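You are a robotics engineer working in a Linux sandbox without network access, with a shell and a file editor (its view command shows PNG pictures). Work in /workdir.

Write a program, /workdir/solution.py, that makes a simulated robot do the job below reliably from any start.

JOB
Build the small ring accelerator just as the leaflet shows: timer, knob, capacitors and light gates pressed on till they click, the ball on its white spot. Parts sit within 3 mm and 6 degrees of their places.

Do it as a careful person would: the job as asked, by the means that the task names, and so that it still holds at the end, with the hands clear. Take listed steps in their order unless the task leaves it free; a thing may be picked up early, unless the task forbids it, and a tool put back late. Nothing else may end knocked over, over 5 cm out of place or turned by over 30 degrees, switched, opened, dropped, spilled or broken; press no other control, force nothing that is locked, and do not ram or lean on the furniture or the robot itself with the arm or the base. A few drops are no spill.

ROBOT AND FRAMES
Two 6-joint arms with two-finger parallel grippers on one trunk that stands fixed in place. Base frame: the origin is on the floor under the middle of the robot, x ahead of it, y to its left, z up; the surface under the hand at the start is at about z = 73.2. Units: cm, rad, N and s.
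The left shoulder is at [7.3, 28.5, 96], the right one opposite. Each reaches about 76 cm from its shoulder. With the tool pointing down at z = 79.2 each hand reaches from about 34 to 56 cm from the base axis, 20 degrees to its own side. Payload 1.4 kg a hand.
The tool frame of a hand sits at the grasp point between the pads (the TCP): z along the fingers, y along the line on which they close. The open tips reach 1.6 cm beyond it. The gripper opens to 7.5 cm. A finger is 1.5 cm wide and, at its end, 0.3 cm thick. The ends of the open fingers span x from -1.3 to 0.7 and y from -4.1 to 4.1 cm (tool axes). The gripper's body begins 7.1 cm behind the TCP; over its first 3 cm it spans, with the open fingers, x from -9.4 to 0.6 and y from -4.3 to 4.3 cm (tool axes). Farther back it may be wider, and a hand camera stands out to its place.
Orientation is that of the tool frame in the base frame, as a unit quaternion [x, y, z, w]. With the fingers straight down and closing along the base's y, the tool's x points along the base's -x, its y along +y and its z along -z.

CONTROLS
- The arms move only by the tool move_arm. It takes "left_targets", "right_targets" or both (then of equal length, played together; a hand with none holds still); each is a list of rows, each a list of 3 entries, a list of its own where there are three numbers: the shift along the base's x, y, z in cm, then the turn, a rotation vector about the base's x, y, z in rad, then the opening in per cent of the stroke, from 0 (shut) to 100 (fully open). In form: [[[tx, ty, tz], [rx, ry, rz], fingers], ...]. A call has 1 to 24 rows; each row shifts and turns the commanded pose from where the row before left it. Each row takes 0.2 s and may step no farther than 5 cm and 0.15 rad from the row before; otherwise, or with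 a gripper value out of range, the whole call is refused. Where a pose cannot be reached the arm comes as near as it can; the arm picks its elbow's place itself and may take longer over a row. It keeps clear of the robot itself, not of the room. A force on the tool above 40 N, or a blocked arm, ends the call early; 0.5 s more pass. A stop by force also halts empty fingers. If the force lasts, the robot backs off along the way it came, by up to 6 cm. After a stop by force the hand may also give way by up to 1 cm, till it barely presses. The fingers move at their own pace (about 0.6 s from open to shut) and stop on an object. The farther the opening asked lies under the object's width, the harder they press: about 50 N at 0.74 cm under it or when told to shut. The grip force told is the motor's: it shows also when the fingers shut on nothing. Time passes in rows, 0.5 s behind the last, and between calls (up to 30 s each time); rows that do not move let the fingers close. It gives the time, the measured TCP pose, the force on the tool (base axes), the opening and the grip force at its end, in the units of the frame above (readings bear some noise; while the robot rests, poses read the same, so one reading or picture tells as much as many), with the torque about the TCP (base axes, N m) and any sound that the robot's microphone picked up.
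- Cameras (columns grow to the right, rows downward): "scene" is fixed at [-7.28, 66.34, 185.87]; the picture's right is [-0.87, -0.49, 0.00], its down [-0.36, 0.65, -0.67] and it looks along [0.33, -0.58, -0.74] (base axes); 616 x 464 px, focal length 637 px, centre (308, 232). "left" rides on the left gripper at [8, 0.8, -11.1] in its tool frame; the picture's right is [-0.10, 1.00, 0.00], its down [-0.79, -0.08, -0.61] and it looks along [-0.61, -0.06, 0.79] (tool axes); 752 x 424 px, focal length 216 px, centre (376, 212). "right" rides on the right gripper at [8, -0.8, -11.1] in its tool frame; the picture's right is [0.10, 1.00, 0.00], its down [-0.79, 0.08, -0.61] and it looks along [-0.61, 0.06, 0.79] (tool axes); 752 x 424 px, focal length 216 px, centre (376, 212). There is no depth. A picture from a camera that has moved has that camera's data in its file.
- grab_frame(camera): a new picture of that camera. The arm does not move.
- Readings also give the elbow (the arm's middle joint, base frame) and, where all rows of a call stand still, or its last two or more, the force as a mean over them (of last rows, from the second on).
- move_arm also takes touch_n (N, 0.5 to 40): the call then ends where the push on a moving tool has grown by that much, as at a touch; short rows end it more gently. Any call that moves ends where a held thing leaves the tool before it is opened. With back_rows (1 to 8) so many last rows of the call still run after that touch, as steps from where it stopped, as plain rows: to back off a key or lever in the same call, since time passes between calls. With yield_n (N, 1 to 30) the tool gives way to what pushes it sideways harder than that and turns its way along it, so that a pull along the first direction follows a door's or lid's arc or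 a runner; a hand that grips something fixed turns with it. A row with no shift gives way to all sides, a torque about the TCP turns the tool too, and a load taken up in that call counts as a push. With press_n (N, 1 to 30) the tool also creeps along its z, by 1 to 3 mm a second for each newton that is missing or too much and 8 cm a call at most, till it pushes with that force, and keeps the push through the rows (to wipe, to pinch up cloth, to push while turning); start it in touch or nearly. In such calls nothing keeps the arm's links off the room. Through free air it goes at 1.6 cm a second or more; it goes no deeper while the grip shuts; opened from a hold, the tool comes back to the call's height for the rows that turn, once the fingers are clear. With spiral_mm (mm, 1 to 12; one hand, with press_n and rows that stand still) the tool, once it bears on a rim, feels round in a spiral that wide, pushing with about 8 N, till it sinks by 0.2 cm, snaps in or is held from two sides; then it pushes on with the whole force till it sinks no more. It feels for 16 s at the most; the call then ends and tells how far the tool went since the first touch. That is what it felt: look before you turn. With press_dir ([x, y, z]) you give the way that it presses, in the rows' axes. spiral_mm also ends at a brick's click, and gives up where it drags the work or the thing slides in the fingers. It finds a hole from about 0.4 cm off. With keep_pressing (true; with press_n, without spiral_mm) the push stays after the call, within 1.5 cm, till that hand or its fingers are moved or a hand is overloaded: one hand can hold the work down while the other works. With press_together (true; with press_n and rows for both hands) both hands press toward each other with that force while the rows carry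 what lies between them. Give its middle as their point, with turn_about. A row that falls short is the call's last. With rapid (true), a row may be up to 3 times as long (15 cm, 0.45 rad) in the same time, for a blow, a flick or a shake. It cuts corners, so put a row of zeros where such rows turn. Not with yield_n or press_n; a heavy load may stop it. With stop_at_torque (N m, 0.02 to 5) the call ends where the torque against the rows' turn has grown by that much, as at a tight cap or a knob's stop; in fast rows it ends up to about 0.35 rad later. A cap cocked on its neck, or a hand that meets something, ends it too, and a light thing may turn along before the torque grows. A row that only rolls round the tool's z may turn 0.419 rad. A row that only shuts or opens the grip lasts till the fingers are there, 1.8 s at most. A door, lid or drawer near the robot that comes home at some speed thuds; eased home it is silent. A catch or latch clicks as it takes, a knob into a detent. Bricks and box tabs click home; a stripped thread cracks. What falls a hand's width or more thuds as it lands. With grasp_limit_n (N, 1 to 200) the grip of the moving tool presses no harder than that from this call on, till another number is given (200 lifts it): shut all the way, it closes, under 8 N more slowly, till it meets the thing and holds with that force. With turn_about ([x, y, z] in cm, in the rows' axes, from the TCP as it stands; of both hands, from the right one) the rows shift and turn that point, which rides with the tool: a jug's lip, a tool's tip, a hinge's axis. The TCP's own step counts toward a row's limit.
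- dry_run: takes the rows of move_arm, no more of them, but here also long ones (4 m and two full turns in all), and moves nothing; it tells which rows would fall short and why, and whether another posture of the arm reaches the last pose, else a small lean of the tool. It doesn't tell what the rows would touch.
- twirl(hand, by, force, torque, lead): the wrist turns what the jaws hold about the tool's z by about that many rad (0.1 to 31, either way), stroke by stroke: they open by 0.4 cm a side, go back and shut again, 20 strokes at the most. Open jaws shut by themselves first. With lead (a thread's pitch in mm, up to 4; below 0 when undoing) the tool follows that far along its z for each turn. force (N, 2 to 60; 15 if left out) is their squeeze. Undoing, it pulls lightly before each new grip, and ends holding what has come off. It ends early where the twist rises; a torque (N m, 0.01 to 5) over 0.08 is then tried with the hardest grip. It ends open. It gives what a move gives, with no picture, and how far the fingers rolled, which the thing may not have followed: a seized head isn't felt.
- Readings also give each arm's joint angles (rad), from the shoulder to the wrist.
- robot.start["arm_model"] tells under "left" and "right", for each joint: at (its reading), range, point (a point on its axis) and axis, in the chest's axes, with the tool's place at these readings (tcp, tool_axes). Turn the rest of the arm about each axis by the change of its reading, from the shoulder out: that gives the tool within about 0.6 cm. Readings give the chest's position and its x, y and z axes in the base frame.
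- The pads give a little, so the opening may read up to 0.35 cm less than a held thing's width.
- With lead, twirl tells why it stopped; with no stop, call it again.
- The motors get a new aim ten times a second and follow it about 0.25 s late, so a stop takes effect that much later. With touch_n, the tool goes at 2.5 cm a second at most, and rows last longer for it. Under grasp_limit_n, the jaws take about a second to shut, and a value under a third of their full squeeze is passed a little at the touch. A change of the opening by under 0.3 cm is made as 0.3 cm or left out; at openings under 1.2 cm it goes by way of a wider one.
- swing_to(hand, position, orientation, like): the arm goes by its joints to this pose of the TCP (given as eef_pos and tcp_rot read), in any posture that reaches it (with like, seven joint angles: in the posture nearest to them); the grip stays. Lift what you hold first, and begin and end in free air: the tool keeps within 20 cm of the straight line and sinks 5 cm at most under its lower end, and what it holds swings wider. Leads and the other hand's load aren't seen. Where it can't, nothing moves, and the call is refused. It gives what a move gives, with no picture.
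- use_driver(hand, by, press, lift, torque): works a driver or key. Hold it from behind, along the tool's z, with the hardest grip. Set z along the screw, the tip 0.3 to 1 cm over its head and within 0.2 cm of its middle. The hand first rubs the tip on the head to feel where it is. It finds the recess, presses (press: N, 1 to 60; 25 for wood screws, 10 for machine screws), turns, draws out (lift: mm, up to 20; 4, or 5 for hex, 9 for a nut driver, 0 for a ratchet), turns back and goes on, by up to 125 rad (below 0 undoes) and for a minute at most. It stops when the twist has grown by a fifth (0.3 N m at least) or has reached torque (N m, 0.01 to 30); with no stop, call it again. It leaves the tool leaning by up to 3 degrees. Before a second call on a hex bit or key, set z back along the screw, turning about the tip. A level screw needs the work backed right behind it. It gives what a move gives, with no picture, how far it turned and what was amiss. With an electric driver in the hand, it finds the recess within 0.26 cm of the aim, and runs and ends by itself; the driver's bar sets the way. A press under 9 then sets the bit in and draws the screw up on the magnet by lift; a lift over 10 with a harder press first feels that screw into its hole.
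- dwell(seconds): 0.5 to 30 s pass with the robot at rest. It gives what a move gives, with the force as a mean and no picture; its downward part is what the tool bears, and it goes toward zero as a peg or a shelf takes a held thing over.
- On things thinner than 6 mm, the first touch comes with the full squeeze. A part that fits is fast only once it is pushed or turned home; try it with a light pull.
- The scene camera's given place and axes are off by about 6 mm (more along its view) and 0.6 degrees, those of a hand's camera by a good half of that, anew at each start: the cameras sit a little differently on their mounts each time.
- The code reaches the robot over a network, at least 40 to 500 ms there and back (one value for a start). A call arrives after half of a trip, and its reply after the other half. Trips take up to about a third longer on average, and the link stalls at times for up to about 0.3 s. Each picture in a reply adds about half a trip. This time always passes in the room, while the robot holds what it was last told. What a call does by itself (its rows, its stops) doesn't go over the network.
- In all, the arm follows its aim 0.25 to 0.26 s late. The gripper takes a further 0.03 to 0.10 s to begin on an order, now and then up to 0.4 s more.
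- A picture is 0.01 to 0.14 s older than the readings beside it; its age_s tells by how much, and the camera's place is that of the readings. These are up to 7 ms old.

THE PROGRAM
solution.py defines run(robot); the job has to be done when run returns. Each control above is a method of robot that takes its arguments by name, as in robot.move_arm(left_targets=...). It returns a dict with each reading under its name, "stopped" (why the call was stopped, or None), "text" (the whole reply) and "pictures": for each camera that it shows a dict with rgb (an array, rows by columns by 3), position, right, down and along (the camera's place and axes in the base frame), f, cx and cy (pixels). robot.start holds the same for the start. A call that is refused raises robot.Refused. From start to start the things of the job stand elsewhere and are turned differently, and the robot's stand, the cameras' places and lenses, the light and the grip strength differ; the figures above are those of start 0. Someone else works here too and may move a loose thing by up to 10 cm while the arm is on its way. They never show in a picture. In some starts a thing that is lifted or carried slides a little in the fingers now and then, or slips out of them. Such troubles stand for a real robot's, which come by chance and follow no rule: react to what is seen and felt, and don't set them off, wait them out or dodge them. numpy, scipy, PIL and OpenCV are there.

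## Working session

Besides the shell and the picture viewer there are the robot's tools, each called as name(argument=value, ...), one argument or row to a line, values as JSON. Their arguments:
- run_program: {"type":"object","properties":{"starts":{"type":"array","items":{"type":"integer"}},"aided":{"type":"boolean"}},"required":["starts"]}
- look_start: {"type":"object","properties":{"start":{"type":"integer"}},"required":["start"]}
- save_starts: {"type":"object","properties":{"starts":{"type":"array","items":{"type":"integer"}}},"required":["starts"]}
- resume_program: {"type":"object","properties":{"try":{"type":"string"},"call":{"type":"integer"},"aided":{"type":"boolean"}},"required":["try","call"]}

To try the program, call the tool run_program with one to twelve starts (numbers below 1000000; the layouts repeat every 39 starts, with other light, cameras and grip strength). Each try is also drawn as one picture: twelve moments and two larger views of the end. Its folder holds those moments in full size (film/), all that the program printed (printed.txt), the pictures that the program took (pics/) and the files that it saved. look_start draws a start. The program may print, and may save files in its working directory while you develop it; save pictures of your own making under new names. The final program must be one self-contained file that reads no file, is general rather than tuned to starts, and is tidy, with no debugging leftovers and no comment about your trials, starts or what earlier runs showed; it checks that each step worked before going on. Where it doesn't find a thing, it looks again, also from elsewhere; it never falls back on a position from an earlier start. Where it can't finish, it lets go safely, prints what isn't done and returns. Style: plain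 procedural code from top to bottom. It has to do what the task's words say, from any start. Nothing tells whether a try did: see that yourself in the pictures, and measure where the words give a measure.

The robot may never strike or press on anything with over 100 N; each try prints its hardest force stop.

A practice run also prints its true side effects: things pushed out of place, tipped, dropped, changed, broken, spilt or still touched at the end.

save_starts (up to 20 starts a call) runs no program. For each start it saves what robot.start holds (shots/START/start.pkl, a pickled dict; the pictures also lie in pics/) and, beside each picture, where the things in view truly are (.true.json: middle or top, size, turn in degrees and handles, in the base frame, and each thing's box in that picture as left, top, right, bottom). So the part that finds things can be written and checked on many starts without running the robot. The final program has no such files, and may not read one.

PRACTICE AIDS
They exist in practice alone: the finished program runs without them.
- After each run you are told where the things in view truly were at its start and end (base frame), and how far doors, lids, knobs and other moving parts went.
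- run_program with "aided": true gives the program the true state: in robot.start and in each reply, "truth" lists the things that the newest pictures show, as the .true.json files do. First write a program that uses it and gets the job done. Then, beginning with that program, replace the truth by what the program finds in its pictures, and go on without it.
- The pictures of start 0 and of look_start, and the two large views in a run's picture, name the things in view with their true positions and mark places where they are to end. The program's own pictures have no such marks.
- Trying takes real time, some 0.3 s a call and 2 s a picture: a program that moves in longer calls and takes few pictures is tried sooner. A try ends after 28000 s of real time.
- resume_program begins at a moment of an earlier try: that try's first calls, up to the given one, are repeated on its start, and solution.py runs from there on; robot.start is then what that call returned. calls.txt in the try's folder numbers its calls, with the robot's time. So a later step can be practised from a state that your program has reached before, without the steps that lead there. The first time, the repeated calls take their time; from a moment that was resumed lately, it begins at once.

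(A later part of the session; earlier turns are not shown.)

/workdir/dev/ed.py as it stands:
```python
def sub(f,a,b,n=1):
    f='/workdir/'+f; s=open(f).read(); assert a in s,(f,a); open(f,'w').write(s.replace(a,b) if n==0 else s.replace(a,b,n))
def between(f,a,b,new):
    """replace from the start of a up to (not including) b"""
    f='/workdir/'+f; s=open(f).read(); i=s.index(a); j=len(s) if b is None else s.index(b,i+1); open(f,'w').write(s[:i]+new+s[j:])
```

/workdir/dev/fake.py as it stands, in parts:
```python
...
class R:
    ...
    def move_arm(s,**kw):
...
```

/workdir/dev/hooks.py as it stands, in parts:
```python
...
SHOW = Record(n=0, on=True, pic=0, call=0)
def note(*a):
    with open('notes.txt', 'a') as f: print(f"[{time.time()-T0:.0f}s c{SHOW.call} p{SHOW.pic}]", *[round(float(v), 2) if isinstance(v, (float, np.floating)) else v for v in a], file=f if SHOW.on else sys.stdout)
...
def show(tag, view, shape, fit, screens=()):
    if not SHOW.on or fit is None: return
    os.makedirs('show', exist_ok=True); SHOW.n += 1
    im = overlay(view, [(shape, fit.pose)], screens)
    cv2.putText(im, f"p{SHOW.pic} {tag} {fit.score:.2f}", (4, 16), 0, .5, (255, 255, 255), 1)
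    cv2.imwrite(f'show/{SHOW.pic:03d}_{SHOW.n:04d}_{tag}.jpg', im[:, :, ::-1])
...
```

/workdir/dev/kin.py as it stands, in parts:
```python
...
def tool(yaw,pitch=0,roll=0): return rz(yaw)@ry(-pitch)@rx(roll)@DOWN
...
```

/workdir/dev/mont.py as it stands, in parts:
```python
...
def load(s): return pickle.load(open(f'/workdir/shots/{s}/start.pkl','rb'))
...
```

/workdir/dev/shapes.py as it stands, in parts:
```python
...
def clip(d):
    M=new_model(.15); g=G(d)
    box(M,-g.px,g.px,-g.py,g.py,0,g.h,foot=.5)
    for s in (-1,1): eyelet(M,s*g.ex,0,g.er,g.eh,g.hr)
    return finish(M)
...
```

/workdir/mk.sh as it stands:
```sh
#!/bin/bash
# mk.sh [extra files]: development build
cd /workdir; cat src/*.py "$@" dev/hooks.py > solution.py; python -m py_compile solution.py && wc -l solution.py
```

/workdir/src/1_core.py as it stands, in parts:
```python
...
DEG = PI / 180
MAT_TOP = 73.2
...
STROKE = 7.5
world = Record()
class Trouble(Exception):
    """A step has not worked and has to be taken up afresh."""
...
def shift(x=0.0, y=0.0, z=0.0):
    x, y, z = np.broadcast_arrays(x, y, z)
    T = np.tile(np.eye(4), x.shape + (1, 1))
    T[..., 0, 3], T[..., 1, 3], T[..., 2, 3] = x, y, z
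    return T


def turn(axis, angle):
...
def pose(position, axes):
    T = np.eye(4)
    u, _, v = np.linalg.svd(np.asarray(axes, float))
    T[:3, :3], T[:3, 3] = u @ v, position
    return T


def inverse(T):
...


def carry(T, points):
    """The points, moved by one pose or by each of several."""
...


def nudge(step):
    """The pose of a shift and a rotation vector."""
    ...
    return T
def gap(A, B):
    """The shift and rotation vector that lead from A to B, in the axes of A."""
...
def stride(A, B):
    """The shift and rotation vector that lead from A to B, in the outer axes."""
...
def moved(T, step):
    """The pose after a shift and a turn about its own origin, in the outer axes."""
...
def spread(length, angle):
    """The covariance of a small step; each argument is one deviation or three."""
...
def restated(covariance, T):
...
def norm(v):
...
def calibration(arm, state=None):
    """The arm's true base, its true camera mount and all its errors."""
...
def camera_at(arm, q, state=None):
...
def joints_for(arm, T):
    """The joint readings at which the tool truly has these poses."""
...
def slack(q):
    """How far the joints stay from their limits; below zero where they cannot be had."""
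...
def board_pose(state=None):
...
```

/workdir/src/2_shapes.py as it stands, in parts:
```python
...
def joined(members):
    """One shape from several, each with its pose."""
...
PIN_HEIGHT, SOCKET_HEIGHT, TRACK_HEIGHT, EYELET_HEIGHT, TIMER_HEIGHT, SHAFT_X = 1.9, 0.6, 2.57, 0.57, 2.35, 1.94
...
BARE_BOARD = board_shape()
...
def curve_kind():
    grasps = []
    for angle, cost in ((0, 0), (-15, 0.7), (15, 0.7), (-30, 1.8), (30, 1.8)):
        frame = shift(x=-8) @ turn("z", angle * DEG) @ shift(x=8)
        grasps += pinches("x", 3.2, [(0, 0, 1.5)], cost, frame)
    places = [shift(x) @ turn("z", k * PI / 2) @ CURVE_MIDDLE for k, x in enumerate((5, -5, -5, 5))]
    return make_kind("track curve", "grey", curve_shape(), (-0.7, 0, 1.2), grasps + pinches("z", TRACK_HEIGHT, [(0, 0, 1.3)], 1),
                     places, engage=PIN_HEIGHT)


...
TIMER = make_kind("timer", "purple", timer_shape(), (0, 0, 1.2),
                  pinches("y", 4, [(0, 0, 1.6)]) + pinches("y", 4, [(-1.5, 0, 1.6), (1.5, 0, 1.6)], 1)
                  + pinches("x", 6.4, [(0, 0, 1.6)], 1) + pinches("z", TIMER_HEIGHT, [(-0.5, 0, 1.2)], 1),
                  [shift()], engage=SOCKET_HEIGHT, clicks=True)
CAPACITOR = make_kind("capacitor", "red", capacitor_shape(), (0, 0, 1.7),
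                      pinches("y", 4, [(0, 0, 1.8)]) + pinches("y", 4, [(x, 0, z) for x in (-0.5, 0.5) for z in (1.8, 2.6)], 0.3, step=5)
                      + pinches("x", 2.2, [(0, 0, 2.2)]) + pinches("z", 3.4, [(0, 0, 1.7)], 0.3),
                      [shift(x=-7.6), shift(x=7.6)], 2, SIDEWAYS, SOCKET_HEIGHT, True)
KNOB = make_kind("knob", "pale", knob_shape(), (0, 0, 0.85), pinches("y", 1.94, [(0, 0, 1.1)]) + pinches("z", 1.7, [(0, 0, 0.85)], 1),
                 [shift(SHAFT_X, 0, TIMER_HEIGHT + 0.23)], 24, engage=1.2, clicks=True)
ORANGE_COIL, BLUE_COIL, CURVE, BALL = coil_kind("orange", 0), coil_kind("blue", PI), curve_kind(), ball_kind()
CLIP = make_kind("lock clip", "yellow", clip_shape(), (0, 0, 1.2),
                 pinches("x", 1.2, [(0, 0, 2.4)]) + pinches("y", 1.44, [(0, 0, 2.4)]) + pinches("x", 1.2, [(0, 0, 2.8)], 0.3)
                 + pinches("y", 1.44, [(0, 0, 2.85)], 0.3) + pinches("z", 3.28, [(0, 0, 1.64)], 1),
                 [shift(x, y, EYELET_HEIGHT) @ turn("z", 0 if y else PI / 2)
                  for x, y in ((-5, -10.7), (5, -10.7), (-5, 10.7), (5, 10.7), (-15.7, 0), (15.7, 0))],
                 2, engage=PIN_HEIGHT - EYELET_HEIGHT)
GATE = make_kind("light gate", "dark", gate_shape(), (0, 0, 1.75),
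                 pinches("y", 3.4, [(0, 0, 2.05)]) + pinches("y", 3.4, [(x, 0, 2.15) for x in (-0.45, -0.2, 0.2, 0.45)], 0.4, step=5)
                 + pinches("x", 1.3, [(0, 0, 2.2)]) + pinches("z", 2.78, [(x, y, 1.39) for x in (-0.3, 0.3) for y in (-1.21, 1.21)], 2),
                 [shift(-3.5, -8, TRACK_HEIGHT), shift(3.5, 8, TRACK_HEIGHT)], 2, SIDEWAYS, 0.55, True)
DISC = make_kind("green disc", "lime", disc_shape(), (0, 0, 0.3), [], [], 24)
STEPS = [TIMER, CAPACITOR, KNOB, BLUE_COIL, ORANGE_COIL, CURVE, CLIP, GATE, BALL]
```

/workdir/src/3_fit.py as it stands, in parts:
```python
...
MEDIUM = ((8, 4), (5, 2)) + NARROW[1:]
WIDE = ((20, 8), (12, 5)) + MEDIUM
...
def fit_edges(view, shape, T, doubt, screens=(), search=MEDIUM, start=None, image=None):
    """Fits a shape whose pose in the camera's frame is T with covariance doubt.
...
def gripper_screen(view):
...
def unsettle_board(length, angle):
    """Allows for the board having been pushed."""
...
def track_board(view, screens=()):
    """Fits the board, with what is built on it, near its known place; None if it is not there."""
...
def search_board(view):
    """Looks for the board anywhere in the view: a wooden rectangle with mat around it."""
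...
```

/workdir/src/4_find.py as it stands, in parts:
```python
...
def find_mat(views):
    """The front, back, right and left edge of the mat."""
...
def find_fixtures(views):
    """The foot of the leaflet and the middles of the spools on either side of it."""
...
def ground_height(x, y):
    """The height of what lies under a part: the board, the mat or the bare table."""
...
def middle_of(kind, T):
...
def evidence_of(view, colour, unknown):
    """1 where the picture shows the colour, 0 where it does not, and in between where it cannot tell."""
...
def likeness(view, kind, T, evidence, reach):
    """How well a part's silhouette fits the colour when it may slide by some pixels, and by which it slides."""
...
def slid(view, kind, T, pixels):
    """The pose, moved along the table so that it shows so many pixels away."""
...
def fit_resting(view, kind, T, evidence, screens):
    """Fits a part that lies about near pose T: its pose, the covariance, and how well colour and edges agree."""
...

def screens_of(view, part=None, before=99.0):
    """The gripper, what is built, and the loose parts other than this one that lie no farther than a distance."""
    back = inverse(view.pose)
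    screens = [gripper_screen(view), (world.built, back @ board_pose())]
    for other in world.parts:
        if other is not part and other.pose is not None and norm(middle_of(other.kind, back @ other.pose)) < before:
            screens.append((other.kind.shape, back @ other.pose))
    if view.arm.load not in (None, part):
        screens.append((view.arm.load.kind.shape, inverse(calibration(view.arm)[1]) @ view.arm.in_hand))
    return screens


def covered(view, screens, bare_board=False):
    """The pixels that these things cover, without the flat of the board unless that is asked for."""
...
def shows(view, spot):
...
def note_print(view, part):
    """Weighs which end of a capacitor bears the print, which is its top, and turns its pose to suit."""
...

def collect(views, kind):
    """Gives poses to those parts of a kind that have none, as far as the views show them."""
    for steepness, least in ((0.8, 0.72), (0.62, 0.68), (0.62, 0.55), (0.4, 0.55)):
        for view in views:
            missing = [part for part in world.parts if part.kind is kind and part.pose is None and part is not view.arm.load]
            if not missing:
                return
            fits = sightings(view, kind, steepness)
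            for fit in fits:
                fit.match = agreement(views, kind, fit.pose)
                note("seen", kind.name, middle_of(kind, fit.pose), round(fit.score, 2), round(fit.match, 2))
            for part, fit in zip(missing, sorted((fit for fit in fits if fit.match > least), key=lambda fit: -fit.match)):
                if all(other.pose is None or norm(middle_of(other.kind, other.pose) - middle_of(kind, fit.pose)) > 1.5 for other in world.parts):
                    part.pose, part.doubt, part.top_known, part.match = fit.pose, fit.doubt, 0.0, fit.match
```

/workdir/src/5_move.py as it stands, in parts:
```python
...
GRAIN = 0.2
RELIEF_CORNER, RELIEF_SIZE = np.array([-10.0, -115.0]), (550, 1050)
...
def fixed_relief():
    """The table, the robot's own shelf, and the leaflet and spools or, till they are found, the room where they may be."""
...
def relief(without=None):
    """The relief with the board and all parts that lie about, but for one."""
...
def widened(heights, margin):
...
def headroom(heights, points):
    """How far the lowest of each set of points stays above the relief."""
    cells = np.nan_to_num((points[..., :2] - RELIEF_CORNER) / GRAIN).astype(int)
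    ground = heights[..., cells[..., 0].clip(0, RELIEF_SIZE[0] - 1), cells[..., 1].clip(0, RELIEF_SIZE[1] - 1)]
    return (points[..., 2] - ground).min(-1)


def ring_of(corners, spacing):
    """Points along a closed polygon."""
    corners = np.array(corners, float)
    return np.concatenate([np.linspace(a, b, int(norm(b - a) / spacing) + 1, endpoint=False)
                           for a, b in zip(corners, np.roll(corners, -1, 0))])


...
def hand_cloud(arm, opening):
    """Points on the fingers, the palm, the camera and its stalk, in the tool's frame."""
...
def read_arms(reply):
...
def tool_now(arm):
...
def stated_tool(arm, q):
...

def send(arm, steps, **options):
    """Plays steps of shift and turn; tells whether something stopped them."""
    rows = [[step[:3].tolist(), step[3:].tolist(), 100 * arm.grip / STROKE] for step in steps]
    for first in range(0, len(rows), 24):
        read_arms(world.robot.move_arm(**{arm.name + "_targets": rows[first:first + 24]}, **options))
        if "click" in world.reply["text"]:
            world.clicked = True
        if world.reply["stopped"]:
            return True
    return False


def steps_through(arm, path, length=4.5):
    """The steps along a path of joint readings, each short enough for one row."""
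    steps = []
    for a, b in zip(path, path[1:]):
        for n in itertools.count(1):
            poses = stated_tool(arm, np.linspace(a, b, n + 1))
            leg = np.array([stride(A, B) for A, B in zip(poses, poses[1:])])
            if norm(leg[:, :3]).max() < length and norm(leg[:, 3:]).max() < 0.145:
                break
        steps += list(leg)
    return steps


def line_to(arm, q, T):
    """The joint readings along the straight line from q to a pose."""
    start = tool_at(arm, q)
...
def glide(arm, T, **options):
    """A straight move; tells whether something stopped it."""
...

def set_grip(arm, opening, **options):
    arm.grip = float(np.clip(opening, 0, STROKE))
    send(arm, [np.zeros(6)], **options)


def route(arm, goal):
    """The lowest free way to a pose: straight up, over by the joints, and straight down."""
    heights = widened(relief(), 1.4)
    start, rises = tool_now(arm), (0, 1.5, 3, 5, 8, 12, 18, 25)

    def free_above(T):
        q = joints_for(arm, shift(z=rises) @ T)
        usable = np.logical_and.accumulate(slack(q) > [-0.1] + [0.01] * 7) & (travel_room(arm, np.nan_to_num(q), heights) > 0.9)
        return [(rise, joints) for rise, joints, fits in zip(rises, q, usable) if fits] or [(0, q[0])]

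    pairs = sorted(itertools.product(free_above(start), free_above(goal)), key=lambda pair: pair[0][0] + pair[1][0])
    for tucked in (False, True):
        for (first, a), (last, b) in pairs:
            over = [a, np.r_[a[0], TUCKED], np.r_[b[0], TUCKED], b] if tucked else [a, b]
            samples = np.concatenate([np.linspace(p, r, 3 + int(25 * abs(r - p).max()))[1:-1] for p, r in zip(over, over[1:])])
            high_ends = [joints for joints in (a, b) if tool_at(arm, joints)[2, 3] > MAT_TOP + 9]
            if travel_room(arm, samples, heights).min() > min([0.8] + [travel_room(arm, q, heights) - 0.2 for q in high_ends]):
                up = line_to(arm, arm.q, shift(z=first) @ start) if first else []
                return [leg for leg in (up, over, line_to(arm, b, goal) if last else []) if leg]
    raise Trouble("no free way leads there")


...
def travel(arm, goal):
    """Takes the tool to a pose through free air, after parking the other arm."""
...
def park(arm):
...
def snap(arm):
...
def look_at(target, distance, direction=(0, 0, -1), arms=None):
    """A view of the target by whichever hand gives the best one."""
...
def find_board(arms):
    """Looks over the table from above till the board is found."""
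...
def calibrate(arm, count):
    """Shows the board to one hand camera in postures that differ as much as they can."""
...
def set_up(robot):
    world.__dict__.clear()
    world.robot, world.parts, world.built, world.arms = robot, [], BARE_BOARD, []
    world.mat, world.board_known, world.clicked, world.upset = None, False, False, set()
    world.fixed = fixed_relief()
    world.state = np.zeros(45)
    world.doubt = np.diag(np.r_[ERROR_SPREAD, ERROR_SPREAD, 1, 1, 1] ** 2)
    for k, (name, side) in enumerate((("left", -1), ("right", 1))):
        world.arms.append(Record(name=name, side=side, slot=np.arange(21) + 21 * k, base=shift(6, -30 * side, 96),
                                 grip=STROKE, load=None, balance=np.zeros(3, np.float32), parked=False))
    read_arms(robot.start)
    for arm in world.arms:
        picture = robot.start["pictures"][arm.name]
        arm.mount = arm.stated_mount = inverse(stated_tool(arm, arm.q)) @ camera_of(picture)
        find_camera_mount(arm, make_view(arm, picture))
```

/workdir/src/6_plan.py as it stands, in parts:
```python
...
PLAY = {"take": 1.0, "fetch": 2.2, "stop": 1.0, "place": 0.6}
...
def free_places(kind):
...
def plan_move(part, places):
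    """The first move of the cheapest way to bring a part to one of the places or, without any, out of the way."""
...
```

```bash
cd /workdir/dev && cat > e1.py <<'E'
from ed import *
f='src/5_move.py'
between(f,'    cells = np.nan_to_num((points','def ring_of','''    i, j = (((points[..., k] - RELIEF_CORNER[k]) / GRAIN).clip(0, RELIEF_SIZE[k] - 1).astype(np.int32) for k in (0, 1))
    ground = np.take(heights.reshape(*heights.shape[:-2], -1), i * RELIEF_SIZE[1] + j, -1, mode="clip")
    return (points[..., 2] - ground).min(-1)


''')
between(f,'def send(','def steps_through','''def send(arm, steps, **options):
    """Plays steps of shift and turn; tells whether something stopped them."""
    for first in range(0, len(steps), 24):
        rows = [[step[:3].tolist(), step[3:].tolist(), 100 * arm.grip / STROKE] for step in steps[first:first + 24]]
        read_arms(world.robot.move_arm(**{arm.name + "_targets": rows}, **options))
        world.clicked |= "click" in world.reply["text"]
        for step in steps[first:first + 24]:
            arm.aim = moved(arm.aim, step)
        if world.reply["stopped"] or "out of reach" in world.reply["text"]:
            arm.aim = stated_tool(arm, arm.q)
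            return True
    return False


def lag(arm):
    """How far the command lies ahead of the tool. The joints are soft, so this grows with any push."""
    return stride(stated_tool(arm, arm.q), arm.aim)


def ease(arm, free_lag):
    """Takes back what the command has gained since the tool last moved freely."""
    back = free_lag - lag(arm)
    n = int(max(norm(back[:3]) / 0.8, norm(back[3:]) / 0.05)) + 1
    send(arm, [back / n] * n)


''')
sub(f,'''def set_grip(''','''def miss(arm, T, size):
    """How far a thing of this size at the tool is from where it would be with the tool at T."""
    way = stride(tool_now(arm), T)
    return np.hypot(norm(way[:3] * [1, 1, 0.3]), size * norm(way[3:]))


def settle(arm, T, size, tolerance, tries):
    """Corrects the command till friction no longer keeps the tool from a pose."""
    for _ in range(tries):
        if miss(arm, T, size) < tolerance:
            break
        note("   settle", stride(tool_now(arm), T) * [10, 10, 10, 57, 57, 57])
        glide(arm, T)


def lower(arm, T, floor, step, steer_above=-9.0):
    """Lowers the tool along the vertical through T to a height above it; tells whether something held it first."""
    first = free = lag(arm)
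    for _ in range(40):
        now = tool_now(arm)
        height = now[2, 3] - T[2, 3]
        if height < floor + 0.12:
            return False
        drop = min(step, height - floor)
        note("   lower", stride(now, T) * [10, 10, 10, 57, 57, 57], "lag", (lag(arm) - first)[:3] * 10, arm.force)
        stopped = glide(arm, shift(z=height - drop) @ T if height > steer_above else shift(z=-drop) @ now)
        if stopped:
            raise Trouble("the way down is stopped: " + str(world.reply["stopped"]))
        if now[2, 3] - tool_now(arm)[2, 3] > 0.8 * drop:
            free = lag(arm)
        if free[2] - lag(arm)[2] > 0.85 or first[2] - lag(arm)[2] > 2:
            break
    arm.free_lag = free
    return True


def rise(arm, height):
    """Goes straight up, in short steps at first."""
    T = tool_now(arm)
    for z in (0.4, 0.8, 1.4, 2.2, height):
        if z <= height and slack(joints_for(arm, shift(z=z) @ T)) > 0:
            glide(arm, shift(z=z) @ T)


def set_grip(''')
sub(f,'heights = widened(relief(), 1.4)\n    start, rises','heights = np.maximum(widened(relief(), 1.4), MAT_TOP + 4)\n    start, rises')
sub(f,'rises = tool_now(arm), (0, 1.5, 3, 5, 8, 12, 18, 25)','rises = tool_now(arm), (0, 1.5, 3, 4.5, 6, 8, 12, 18, 25)')
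sub(f,'[0.01] * 7','[0.01] * 8')
sub(f,'''        arm.mount = arm.stated_mount =''','''        arm.aim = stated_tool(arm, arm.q)
        arm.mount = arm.stated_mount =''')
sub('src/2_shapes.py','''                     places, engage=PIN_HEIGHT)''','''                     places, engage=TRACK_HEIGHT)''')
sub('src/4_find.py','''        if other is not part and other.pose is not None and norm(middle_of(other.kind, back @ other.pose)) < before:
            screens.append((other.kind.shape, back @ other.pose))
''','''        if other is not part and other.pose is not None:
            if norm(middle_of(other.kind, back @ other.pose)) < before or other.kind.colour == part.kind.colour:
                screens.append((other.kind.shape, back @ other.pose))
''')
sub('src/4_find.py','def screens_of(view, part=None, before=99.0):','def screens_of(view, part=None, before=np.inf):')
sub('src/4_find.py','''            missing = [part for part in world.parts if part.kind is kind and part.pose is None and part is not view.arm.load]
''','''            missing = [part for part in lost_parts() if part.kind is kind]
''')
sub('src/4_find.py','''def collect(''','''def lost_parts():
    return [part for part in world.parts if part.pose is None and part.place is None and all(arm.load is not part for arm in world.arms)]


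def collect(''')
E
python e1.py; cd ..; cat > src/7_act.py <<'E'


# ---------------------------------------------------------------- keeping track of the parts

BY_SIZE = [BLUE_COIL, ORANGE_COIL, TIMER, CAPACITOR, CURVE, CLIP, DISC, GATE, KNOB, BALL]


def gather(views):
    for kind in BY_SIZE:
        collect(views, kind)
    for part, view in itertools.product(world.parts, views):
        if part.kind is CAPACITOR and part.pose is not None and part.top_known < 1:
            note_print(view, part)


def seek(kinds):
    """Looks for lost parts of these kinds: first where they were last, then all over the table."""
    front, back, right, left = world.mat
    spots = [(*part.last[:2], direction) for direction in ((0, 0, -1), (0, 0.6, -1), (0, -0.6, -1))
             for part in lost_parts() if part.kind in kinds and part.last is not None]
    ys = sorted(np.linspace(right + 10, left - 6, 6), key=lambda y: -y if kinds[0] in (CURVE, CLIP) else y)
    spots += [(x, y, direction) for direction in ((0.2, 0, -1), (0.3, 0.6, -1), (0.3, -0.6, -1))
              for side in (ys[:3], ys[3:]) for x in (back + 3, front + 7, (front + back) / 2) for y in side]
    for x, y, direction in spots:
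        if not any(part.kind in kinds for part in lost_parts()):
            return
        try:
            gather([look_at(np.array([x, y, MAT_TOP + 1]), 22, direction)])
        except Trouble:
            continue


def survey():
    """Finds the board, calibrates both arms on it, and finds the mat, the fixtures and the parts."""
    find_board(world.arms)
    views = []
    for arm in world.arms[::-1]:
        views += calibrate(arm, 7)
    x, y = world.state[-3:-1]
    for arm in world.arms:
        for ahead, aside in ((-7, 26), (13, 26), (13, 44), (-7, 44)):
            views.insert(0, look_at(np.array([x + ahead, y - arm.side * aside, MAT_TOP]), 26, arms=[arm]))
            track_board(views[0])
    for view in views:
        view.pose = camera_at(view.arm, view.q)
    world.mat = find_mat(views)
    world.leaflet, world.spools = find_fixtures(views)
    world.fixed = fixed_relief()
    world.parts = [Record(kind=kind, pose=None, last=None, place=None, blame=0, stops=0)
                   for kind in BY_SIZE for _ in kind.places or [None]]
    gather(views)
    for kinds in ([CURVE, CLIP], [kind for kind in STEPS if kind not in (CURVE, CLIP)]):
        seek(kinds)


def laid_down(kind, T):
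    """The resting pose nearest to T."""
    rest = max(kind.rests, key=lambda rest: rest[2, :3] @ T[2, :3])
    R, (x, y, _) = T @ inverse(rest), middle_of(kind, T)
    return shift(x, y, ground_height(x, y)) @ turn("z", np.arctan2(R[1, 0] - R[0, 1], R[0, 0] + R[1, 1])) @ rest


def lose(part, T):
    part.last, part.pose = middle_of(part.kind, T), None


def recheck(view, part):
    """Fits a loose part afresh near where it was."""
    kind, back = part.kind, inverse(view.pose)
    middle = middle_of(kind, back @ part.pose)
    screens = screens_of(view, part, norm(middle))
    evidence = evidence_of(view, kind.colour, covered(view, screens))
    T = laid_down(kind, part.pose)
    pixels = likeness(view, kind, back @ T, evidence, int(view.focal / middle[2]) + 1)[1]
    fit = fit_resting(view, kind, slid(view, kind, T, pixels), evidence, screens)
    return max(fit, fit_resting(view, kind, laid_down(kind, fit.pose), evidence, screens), key=lambda f: f.score)


def review(view, target):
    """Brings the target and its neighbours up to date; those that are not there count as lost."""
    centre = middle_of(target.kind, target.pose)
    near = [part for part in world.parts if part.pose is not None and norm(middle_of(part.kind, part.pose) - centre) < 16]
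    for part in sorted(near, key=lambda part: part is target):
        if part is target or shows(view, middle_of(part.kind, part.pose)):
            fit = recheck(view, part)
            note("  recheck", part.kind.name, part is target, fit.match, fit.score, stride(part.pose, fit.pose) * [10, 10, 10, 57, 57, 57])
            if part is target: show("hover", view, part.kind.shape, Record(pose=inverse(view.pose) @ fit.pose, score=fit.match))
            if fit.match > (0.55 if part is target else 0.72):
                part.pose, part.doubt = fit.pose, fit.doubt
            elif part is target or fit.match < 0.2:
                lose(part, part.pose)
    gather([view])


def find_top(part):
    """Looks at the ends of a capacitor till it is clear which one bears the print."""
    for side in (1, -1, 1, -1):
        if part.pose is not None and part.top_known < 0.3:
            review(look_at(middle_of(part.kind, part.pose), 17, side * part.pose[:3, 2] + [0, 0, -0.9]), part)


# ---------------------------------------------------------------- taking and setting down

def holds(arm, width):
    return abs(arm.opening - width + 0.1) < 0.55


def above(arm, T, height):
    """The pose so far above T, or as far as the arm can go."""
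    poses = shift(z=height * np.array([1, 0.75, 0.5, 0.35])) @ T
    return poses[(slack(joints_for(arm, poses)) > 0.02).argmax()]


def approach(move):
    """Looks at the part from above its grasp; tells whether the planned move still suits."""
    arm, part, before = move.arm, move.part, move.part.pose
    arm.grip = min(move.width + move.play, STROKE)
    travel(arm, above(arm, part.pose @ move.grasp @ move.skew, 5))
    review(snap(arm), part)
    if part.pose is None or norm(gap(before, part.pose) * [1, 1, 1, 6, 6, 6]) > 2:
        return False
    T = part.pose @ move.grasp @ move.skew
    room = headroom(widened(relief(part), 0.2), carry(T, hand_cloud(arm, arm.grip)))
    return room > 0.02 and slack(joints_for(arm, T)) > 0.01


def take(move):
    """Grips the part, lifts it and notes how it sits in the hand."""
    arm, part, kind = move.arm, move.part, move.part.kind
    T = part.pose @ move.grasp @ move.skew
    settle(arm, shift(z=tool_now(arm)[2, 3] - T[2, 3]) @ T, 2, 0.2, 2)
    if lower(arm, T, 0, 0.9):
        ease(arm, arm.free_lag)
        if tool_now(arm)[2, 3] > T[2, 3] + 0.35:
            raise Trouble("the fingers have met something")
    settle(arm, T, 2, 0.08, 3)
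    view = snap(arm)
    screens = screens_of(view, part, 0)
    doubt = part.doubt + spread(0.05, 0.3 * DEG)
    fit = fit_edges(view, kind.shape, inverse(view.pose) @ part.pose, doubt, screens, MEDIUM[1:])
    match = likeness(view, kind, fit.pose, evidence_of(view, kind.colour, covered(view, screens)), 1)[0]
    show("grasp", view, kind.shape, fit, screens)
    note("  at grasp", fit.score, match, stride(part.pose, view.pose @ fit.pose) * [10, 10, 10, 57, 57, 57])
    if match < 0.4:
        raise Trouble("the part is not between the fingers")
    part.pose, doubt = view.pose @ fit.pose, np.linalg.inv(np.linalg.inv(doubt) + fit.information)
    offset = stride(inverse(move.grasp @ move.skew), inverse(tool_now(arm)) @ part.pose)
    if norm(offset[:2]) > 0.2:
        settle(arm, part.pose @ move.grasp @ move.skew, 2, 0.1, 3)
    before = tool_now(arm)
    set_grip(arm, 0)
    note("  shut", arm.opening, world.reply[arm.name + "_finger_force"], offset * [10, 10, 10, 57, 57, 57], stride(before, tool_now(arm)) * [10, 10, 10, 57, 57, 57])
    if not holds(arm, move.width):
        set_grip(arm, move.width + move.play)
        raise Trouble("the fingers have not shut on the part")
    # The pads centre the part between them and turn it to lie flat on them.
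    offset = gap(move.grasp, inverse(part.pose) @ tool_now(arm)) * [1, 0, 1, 0, 1, 0]
    arm.in_hand = arm.usual_hold = inverse(move.grasp @ nudge(offset))
    loose = spread((0.04, 0.06, 0.04), 2 * DEG) * (1 + 30 * (move.play > PLAY["take"]))
    arm.hold_doubt = doubt + restated(loose, move.grasp @ shift(z=1))
    arm.load, arm.width, part.pose = part, move.width, None
    rise(arm, 2.2)


def study_load(view):
    """Fits the part in the hand, allowing for it having slid."""
    arm, kind = view.arm, view.arm.load.kind
    if not holds(arm, arm.width):
        raise Trouble("the part has left the fingers")
    mount = calibration(arm)[1]
    screens = [gripper_screen(view)]
    usual, last = inverse(mount) @ arm.usual_hold, inverse(mount) @ arm.in_hand
    fit = fit_edges(view, kind.shape, usual, arm.hold_doubt, screens, MEDIUM[1:], last)
    wide = restated(spread((0.3, 0.08, 0.4), np.array([4, 10, 4]) * DEG), inverse(arm.in_hand) @ shift(z=1))
    slipped = max((fit_edges(view, kind.shape, last, wide, screens, search) for search in (MEDIUM, WIDE[1:])), key=lambda f: f.support)
    note("  in hand", fit.score, fit.support, slipped.support, stride(arm.usual_hold, mount @ fit.pose) * [10, 10, 10, 57, 57, 57], stride(arm.usual_hold, mount @ slipped.pose) * [10, 10, 10, 57, 57, 57])
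    if slipped.support > 1.2 * fit.support:
        fit, arm.usual_hold = slipped, mount @ slipped.pose
        arm.hold_doubt = 2 * np.linalg.inv(np.linalg.inv(wide) + fit.information)
    show("hand", view, kind.shape, fit, screens)
    arm.in_hand = mount @ fit.pose
    return fit


def let_go(arm):
    """Opens the fingers as wide as there is room for, and draws them up."""
    part, T, heights = arm.load, tool_now(arm), widened(relief(), 0.2)
    plays = [play for play in (1.8, 1.3, 0.9) if headroom(heights, carry(T, hand_cloud(arm, arm.width + play))) > 0]
    set_grip(arm, arm.width + max(plays, default=PLAY["place"]))
    part.pose, arm.load = T @ arm.in_hand, None
    rise(arm, 4)


def set_down(move):
    """Sets the part down at a stop on the mat."""
    arm, part, end = move.arm, move.part, move.end @ move.twin
    travel(arm, above(arm, end @ inverse(arm.in_hand), 2.5))
    study_load(snap(arm))
    T = end @ inverse(arm.in_hand)
    lower(arm, T, 0.8, 0.8)
    settle(arm, shift(z=0.8) @ T, 5, 0.15, 3)
    if lower(arm, T, -0.8, 0.3, 0.2):
        ease(arm, arm.free_lag)
    note("  set down", stride(tool_now(arm), T) * [10, 10, 10, 57, 57, 57])
    let_go(arm)
    part.pose = laid_down(part.kind, part.pose)
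    part.stops += 1


# ---------------------------------------------------------------- building

def board_in(view):
    """The board's pose as this view shows it."""
    screens = screens_of(view, before=np.inf)[2:]
    fit = track_board(view, screens)
    if fit is None:
        unsettle_board(0.4, 1.5 * DEG)
        fit = track_board(view, screens) or search_board(view)
    if fit is None:
        raise Trouble("the board is not where it was")
    return view.pose @ fit.pose


def sight(move):
    """The tool pose that puts the part in the hand on its place, by a picture of both."""
    view = snap(move.arm)
    study_load(view)
    return board_in(view) @ move.place @ move.twin @ inverse(move.arm.in_hand)


def press_home(arm, T):
    """Pushes ever harder, keeping the tool upright over its place, till the part clicks."""
    for _ in range(14):
        if world.clicked or arm.free_lag[2] - lag(arm)[2] > 5:
            break
        now = tool_now(arm)
        note("   press", stride(now, T) * [10, 10, 10, 57, 57, 57], "lag", (lag(arm) - arm.free_lag)[:3] * 10, arm.force)
        if glide(arm, shift(z=now[2, 3] - T[2, 3] - 0.4) @ T):
            break
    note("   pressed", world.clicked, stride(tool_now(arm), T) * [10, 10, 10, 57, 57, 57], arm.force)


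def insert(move):
    """Brings the part in the hand onto its place; it is still held afterwards."""
    arm, kind = move.arm, move.part.kind
    size, hover = 0.8 * kind.radius, kind.engage + kind.drop + 0.35
    travel(arm, above(arm, move.end @ move.twin @ inverse(arm.in_hand), hover + 1.5))
    T = sight(move)
    settle(arm, shift(z=hover + 1.2) @ T, size, 0.15, 3)
    for attempt in range(5):
        world.clicked = False
        if not lower(arm, T, hover + 0.3, 0.4):
            T = sight(move)
            settle(arm, shift(z=hover) @ T, size, 0.05, 8)
            lower(arm, T, -0.6, 0.2, kind.engage - 0.4)
        height = tool_now(arm)[2, 3] - T[2, 3]
        note("  held at", stride(tool_now(arm), T) * [10, 10, 10, 57, 57, 57], world.clicked)
        if kind.clicks and height < kind.engage - 0.15:
            press_home(arm, T)
        ease(arm, arm.free_lag)
        T = sight(move)
        note("  seated", stride(tool_now(arm), T) * [10, 10, 10, 57, 57, 57])
        if world.clicked or not kind.clicks and tool_now(arm)[2, 3] - T[2, 3] < 0.3 + kind.drop:
            return
        rise(arm, hover + 0.8 - (tool_now(arm)[2, 3] - T[2, 3]))
    raise Trouble("the part does not go onto its place")


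def check_seat(view, part, place):
    """Counts the part as built if the view shows it on its place."""
    kind, board = part.kind, board_in(view)
    T, screens = inverse(view.pose) @ board @ place, screens_of(view, part, 0)
    fit = fit_edges(view, kind.shape, T, spread(0.3, 4 * DEG), screens, MEDIUM[1:])
    show("seat", view, kind.shape, fit, screens)
    note("  check", fit.score, gap(T, fit.pose) * [10, 10, 10, 57, 57, 57])
    part.pose, part.place = None, place
    world.built = joined([(BARE_BOARD, shift())] + [(other.kind.shape, other.place) for other in world.parts if other.place is not None])


def advance(part):
    """One move toward building a part in."""
    if part.kind is CAPACITOR:
        find_top(part)
    move = plan_move(part, free_places(part.kind)) if part.pose is not None else None
    if move is None:
        raise Trouble("no grasp suits the part")
    note("MOVE", part.kind.name, move.arm.name, middle_of(part.kind, part.pose), move.width, move.play, "to", move.end[:3, 3], move.place is not None, move.cost, (part.pose @ move.grasp)[:3, 2])
    if approach(move):
        take(move)
        if move.place is None:
            set_down(move)
        else:
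            insert(move)
            let_go(move.arm)
            check_seat(snap(move.arm), part, move.place)
E
cat > dev/t_a.py <<'E'


def run(robot):
    set_up(robot)
    survey()
    save_world()
    build_some(STEPS)


def build_some(kinds):
    for kind in kinds:
        for _ in range(4 * len(kind.places)):
            todo = [p for p in world.parts if p.kind is kind and p.place is None]
            if not todo: break
            if all(p.pose is None for p in todo): seek([kind])
            part = min((p for p in todo if p.pose is not None), key=lambda p: (-p.stops, norm(p.pose[:2, 3] - board_pose()[:2, 3])))
            try: advance(part)
            except Trouble as e:
                note('TROUBLE', e)
                for arm in world.arms:
                    if arm.load is not None: return
                    if not arm.parked: rise(arm, 4)
            save_world()
    for arm in world.arms: park(arm)
E
cat >> dev/hooks.py <<'E'
def save_world():
    """a checkpoint to resume from"""
    os.makedirs('cp', exist_ok=True)
    import copy
    d = {k: v for k, v in world.__dict__.items() if k not in ('robot', 'reply', 'built', 'fixed', 'parts', 'arms')}
    def place(p): return None if p.place is None else [q is p.place for q in p.kind.places].index(True)
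    d['parts'] = [{**p.__dict__, 'kind': p.kind.name, 'place': place(p)} for p in world.parts]
    d['arms'] = [{**a.__dict__, 'load': None if a.load is None else [p is a.load for p in world.parts].index(True)} for a in world.arms]
    d['SHOW'] = (SHOW.call, SHOW.pic)
    pickle.dump(d, open(f'cp/{SHOW.call:04d}.pkl', 'wb')); note('CHECKPOINT', SHOW.call)
def load_world(robot, path):
    d = pickle.load(open(path, 'rb')); SHOW.call, SHOW.pic = d.pop('SHOW')
    world.__dict__.update(d); world.robot = robot
    world.parts = [Record(**p) for p in d['parts']]
    for p in world.parts:
        p.kind = [k for k in BY_SIZE if k.name == p.kind][0]
        if p.place is not None: p.place = p.kind.places[p.place]
    world.arms = [Record(**a) for a in d['arms']]
    for a in world.arms:
        if a.load is not None: a.load = world.parts[a.load]
    world.fixed = fixed_relief()
    world.built = joined([(BARE_BOARD, shift())] + [(p.kind.shape, p.place) for p in world.parts if p.place is not None])
E
./mk.sh dev/t_a.py
```

```text
1955 solution.py
```

run_program(
  starts=[7],
  aided=true,
)

```text
start 7: the program ran to its end; ended at 137 s after 110 calls; force stops 1, the hardest at 41 N; side effects: sr timer is still touched; picture: runs/009_start7/film.png
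truly, at the start (base frame, cm): ring board middle [40.9, -23.8, 74.7], turned -94.0 degrees; track curve middle [26.8, 6.2, 74.5], turned -8.0 degrees; track curve middle [35.1, 8.7, 74.5], turned 4.0 degrees; track curve middle [43.6, 5.0, 74.5], turned -2.0 degrees; track curve middle [57.9, 2.9, 74.5], turned -75.0 degrees; orange coil stage middle [41.4, -53.4, 75.6], turned -16.0 degrees; blue coil stage middle [28.2, -50.0, 75.6], turned -83.0 degrees; lock clip middle [61.6, 19.4, 74.8], turned -98.0 degrees; lock clip middle [27.6, 22.5, 74.9], turned 67.0 degrees; lock clip middle [46.0, 28.9, 74.7], turned 114.0 degrees; lock clip middle [47.2, 16.5, 74.9], turned -93.0 degrees; lock clip middle [51.0, 16.5, 74.9], turned -75.0 degrees; lock clip middle [50.9, 22.9, 74.9], turned 113.0 degrees; running ball middle [37.9, -61.4, 73.9], turned 128.0 degrees; light gate middle [53.7, -58.9, 73.9], turned -49.0 degrees; light gate middle [61.9, -59.4, 73.8], turned -30.0 degrees
truly, at the end (base frame, cm): ring board middle [40.4, -23.7, 75.9], turned -94.0 degrees; track curve middle [26.8, 6.2, 74.5], turned -8.0 degrees; track curve middle [35.1, 8.7, 74.5], turned 4.0 degrees; track curve middle [43.6, 5.0, 74.5], turned -2.0 degrees; track curve middle [57.9, 2.9, 74.5], turned -75.0 degrees; orange coil stage middle [41.4, -53.4, 75.6], turned -16.0 degrees; blue coil stage middle [28.2, -50.0, 75.6], turned -83.0 degrees; lock clip middle [61.6, 19.4, 74.8], turned -98.0 degrees; lock clip middle [27.6, 22.5, 74.9], turned 67.0 degrees; lock clip middle [46.0, 28.9, 74.7], turned 114.0 degrees; lock clip middle [47.2, 16.5, 74.9], turned -93.0 degrees; lock clip middle [51.0, 16.5, 74.9], turned -75.0 degrees; lock clip middle [50.9, 22.9, 74.9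], turned 113.0 degrees; running ball middle [37.9, -61.4, 73.9], turned 128.0 degrees; light gate middle [53.7, -58.9, 73.9], turned -49.0 degrees; light gate middle [61.9, -59.4, 73.8], turned -30.0 degrees
```

```bash
cd /workdir/runs/009_start7 && grep -v -e '\] seen' -e '\] learn' notes.txt | cut -c1-190 | tail -75; ls show | tail -8
```

```text
[10s c3 p1] board search 0.74
[16s c5 p2] board search 0.56
[69s c22 p9] board search 0.6
[141s c51 p23] CHECKPOINT 51
[141s c51 p23] MOVE timer right [ 38.75 -69.23  74.27] 4.0 1.0 to [ 41.12 -23.73  74.2 ] True 0.91 [-0.01  0.   -1.  ]
[156s c53 p24]   recheck capacitor False 0.89 1.15 [ 0.01  2.1   0.4  -0.11 -0.62  0.44]
[156s c53 p24]   recheck green disc False 0.91 1.13 [ 0.32  2.01  0.06 -0.12  0.07  7.04]
[156s c53 p24]   recheck timer True 0.78 1.02 [-0.28  0.44  0.68 -0.2  -0.41 -0.29]
[156s c53 p24]    lower [ -0.26   0.33 -52.87  -0.08  -0.03  -0.12] lag [0. 0. 0.] [ 1.4 -1.4  0.8]
[157s c54 p24]    lower [ -0.68  -0.08 -46.2    0.04   0.09  -0.01] lag [-0.69 -0.11 -2.31] [ 1.  -0.9 -0.2]
[158s c55 p24]    lower [ -0.33   0.07 -37.11  -0.     0.06  -0.01] lag [-1.02 -0.04 -2.21] [ 0.4 -0.3 -0.4]
[159s c56 p24]    lower [ -0.23  -0.22 -29.02   0.08   0.14  -0.01] lag [-1.27 -0.26 -3.08] [-0.2  0.3 -0.5]
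[161s c57 p24]    lower [ -0.41  -0.27 -18.8    0.08   0.14  -0.01] lag [-1.68 -0.5  -1.82] [ 1.9 -2.1 -0.5]
[162s c58 p24]    lower [ 1.94  0.03 -8.24 -0.37 -0.3   0.21] lag [ 0.27 -0.5  -0.38] [0.2 0.5 0.5]
[163s c59 p24]    lower [-0.93  0.93 -1.81  0.32 -0.03 -0.35] lag [-0.66  0.43 -2.14] [ 0.3 -0.3 -0.3]
[164s c60 p24]    settle [-0.9  -0.32  1.63 -0.16 -0.1  -0.24]
[165s c61 p24]    settle [ 1.45 -1.01  3.59 -0.36 -0.38 -0.02]
[166s c62 p24]    settle [ 2.45  0.78  1.18 -0.13 -0.06  0.5 ]
[169s c64 p25]   at grasp 0.74 0.82 [ 0.6   0.66 -0.39  0.08 -0.13 -0.28]
[172s c65 p25]   shut 3.89 58.7 [-0.01 -0.58 -0.09  0.07 -0.27  0.28] [ 1.3   0.14  0.54 -0.16 -0.16  0.11]
[194s c72 p26]   in hand 0.76 117.29 120.0 [-0.07  0.03 -0.85  0.62 -0.52  0.02] [ 0.31 -0.07 -1.55  0.69 -0.42  0.06]
[194s c72 p26]    settle [-1.74  3.98 -6.33  0.72 -1.09  0.04]
[196s c73 p26]    settle [-1.95  0.71 -0.4   0.16  0.02 -0.08]
[198s c74 p26]    lower [  0.68  -0.57 -20.1    0.17  -0.26  -0.02] lag [0. 0. 0.] [-0.6  0.1 -0.2]
[200s c75 p26]    lower [  0.14  -0.7  -16.05  -0.14   0.29   0.09] lag [ 0.12 -0.69  0.1 ] [ 0.3 -0.3 -0.5]
[203s c77 p27]   in hand 0.78 121.43 123.03 [ 0.08  0.04 -0.68  0.84  0.07  0.13] [ 0.42 -0.22 -1.27  1.33  0.22  0.21]
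[203s c77 p27]    settle [ 1.17 -1.16 -3.52 -0.63 -0.34  0.02]
[205s c78 p27]    settle [-1.19  0.11 -0.56 -0.43  0.12  0.13]
[207s c79 p27]    lower [-0.39 -0.09 -9.04 -0.02 -0.09  0.2 ] lag [0. 0. 0.] [-0.1 -0.6 -0.1]
[209s c80 p27]    lower [ 0.71 -0.07 -7.61 -0.01 -0.14 -0.2 ] lag [ 0.71 -0.08 -0.6 ] [ 0.2  0.7 -0.2]
[211s c81 p27]    lower [ 0.22  0.25 -5.07  0.08  0.32 -0.03] lag [ 0.93  0.17 -0.  ] [-0.3 -0.9  0.1]
[213s c82 p27]    lower [-0.45 -0.11 -4.46 -0.02  0.03 -0.03] lag [ 0.47  0.06 -1.4 ] [-0.6 -0.4  0.8]
[215s c83 p27]    lower [-0.64 -0.13 -4.47 -0.02  0.08 -0.09] lag [-0.19 -0.06 -3.4 ] [-0.8 -1.7  1.4]
[217s c84 p27]    lower [-0.24  0.23 -0.96  0.09  0.15 -0.09] lag [-0.42  0.17 -1.87] [-0.5 -0.1  1.2]
[219s c85 p27]    lower [-0.28  0.24 -0.96  0.09  0.15 -0.03] lag [-0.48  0.18 -3.87] [-1.1 -0.6  2.5]
[221s c86 p27]    lower [-0.71  0.21 -0.97  0.09  0.26 -0.09] lag [-0.92  0.16 -5.87] [-1.3 -1.1  4. ]
[223s c87 p27]    lower [-0.57  0.22 -0.63  0.09  0.2  -0.03] lag [-0.78  0.17 -7.54] [-0.6 -0.8  4.9]
[225s c88 p27]    lower [-0.57  0.22 -0.63  0.09  0.2  -0.03] lag [-0.79  0.18 -9.54] [-1.8 -1.6  7.1]
[227s c89 p27]   held at [-1.1   0.57 -0.75 -0.03  0.31  0.03] False
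[227s c89 p27]    press [-1.1   0.57 -0.75 -0.03  0.31  0.03] lag [-0.93  0.36 -9.78] [-2.5 -0.9  7.8]
[229s c90 p27]    press [-1.09  0.21 -0.34  0.09  0.2   0.08] lag [ -2.04   0.58 -13.34] [-2.3 -1.2 10.1]
[231s c91 p27]    press [-1.09  0.21 -0.34  0.09  0.2   0.08] lag [ -3.16   0.8  -17.31] [-2.8 -1.2 12.4]
[233s c92 p27] TEXT ['heard: snap']
[233s c92 p27]    press [-0.71  0.28  0.95 -0.12 -0.2   0.2 ] lag [ -3.89   1.09 -20.06] [-0.6 -2.1 13.5]
[235s c93 p27]    press [-0.7   0.6   1.22 -0.01 -0.14  0.08] lag [ -4.61   1.7  -23.82] [-2.2 -2.  15.8]
[237s c94 p27]    press [-0.7   0.6   1.22 -0.01 -0.14  0.08] lag [ -5.33   2.3  -27.85] [-2.9 -3.5 19.9]
[240s c95 p27]    press [-0.31  0.62  1.46 -0.02  0.08  0.08] lag [ -5.67   2.92 -31.59] [-2.4 -3.3 23.1]
[242s c96 p27]    press [-0.3   0.29  1.38 -0.14  0.08  0.08] lag [ -6.     3.22 -35.67] [-2.6 -3.4 25.9]
[244s c97 p27]    press [-0.58  0.28  1.7  -0.14  0.14  0.08] lag [ -6.61   3.5  -39.34] [-4.2 -4.1 27.3]
[246s c98 p27]    press [ 0.31 -0.02  2.8  -0.24 -0.15  0.02] lag [ -6.32   3.48 -42.27] [-5.  -5.  31.5]
[249s c99 p27]    press [ 1.28  0.7   5.43  0.02 -0.87  0.03] lag [ -5.02   4.16 -43.78] [-5.8 -5.4 33.5]
[251s c100 p27]    press [ 1.01  0.36  5.02 -0.1  -0.71  0.03] lag [ -4.01   4.51 -48.3 ] [-5.6 -5.9 34.4]
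[253s c101 p27] TEXT ['stops so far: 1, the hardest at 41 N', 'stopped in row 1 (right hand): the force on the tool passed its limit at 41 N (the readings are from after the stop); the comma
[253s c101 p27]    pressed False [ 0.87  0.54 -0.5  -0.28 -0.6   0.02] [-2.1  0.1  3. ]
[256s c102 p27] TEXT ['stops so far: 1, the hardest at 41 N']
[258s c103 p28]   in hand 0.7 110.05 113.25 [-0.05  0.12 -0.91  0.73 -0.39 -0.06] [ 0.77  0.07 -1.96  0.65  0.13 -0.05]
[258s c103 p28]   seated [-0.96  1.2   0.57  0.16 -0.51  0.12]
[261s c104 p28] TEXT ['stops so far: 1, the hardest at 41 N']
[263s c105 p28] TEXT ['stops so far: 1, the hardest at 41 N']
[265s c106 p28] TEXT ['stops so far: 1, the hardest at 41 N']
[266s c107 p28] TEXT ['stops so far: 1, the hardest at 41 N']
[266s c107 p28]    lower [  3.52   3.49 -15.11   1.18  -1.32  -0.1 ] lag [0. 0. 0.] [ 2.5 -0.3 -7. ]
[268s c108 p28] TEXT ['stops so far: 1, the hardest at 41 N']
[268s c108 p28]    lower [ -0.89   1.74 -14.29   0.83  -0.04  -0.1 ] lag [-0.88  1.75 -1.77] [ 2.3  0.2 -7.2]
[270s c109 p28] TEXT ['stops so far: 1, the hardest at 41 N']
[272s c110 p29]   in hand 0.71 110.73 114.26 [-0.18  0.35 -0.91  0.33 -0.54 -0.1 ] [ 0.92  0.24 -2.17  0.39  0.21 -0.1 ]
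[272s c110 p29] board search 0.3
[273s c110 p29] TROUBLE the board is not where it was
[273s c110 p29] END cpu 13.44
028_0056_hand.jpg
028_0057_board.jpg
029_0058_hand.jpg
029_0059_board.jpg
029_0060_board.jpg
029_0061_board.jpg
029_0062_board.jpg
029_0063_search.jpg
```

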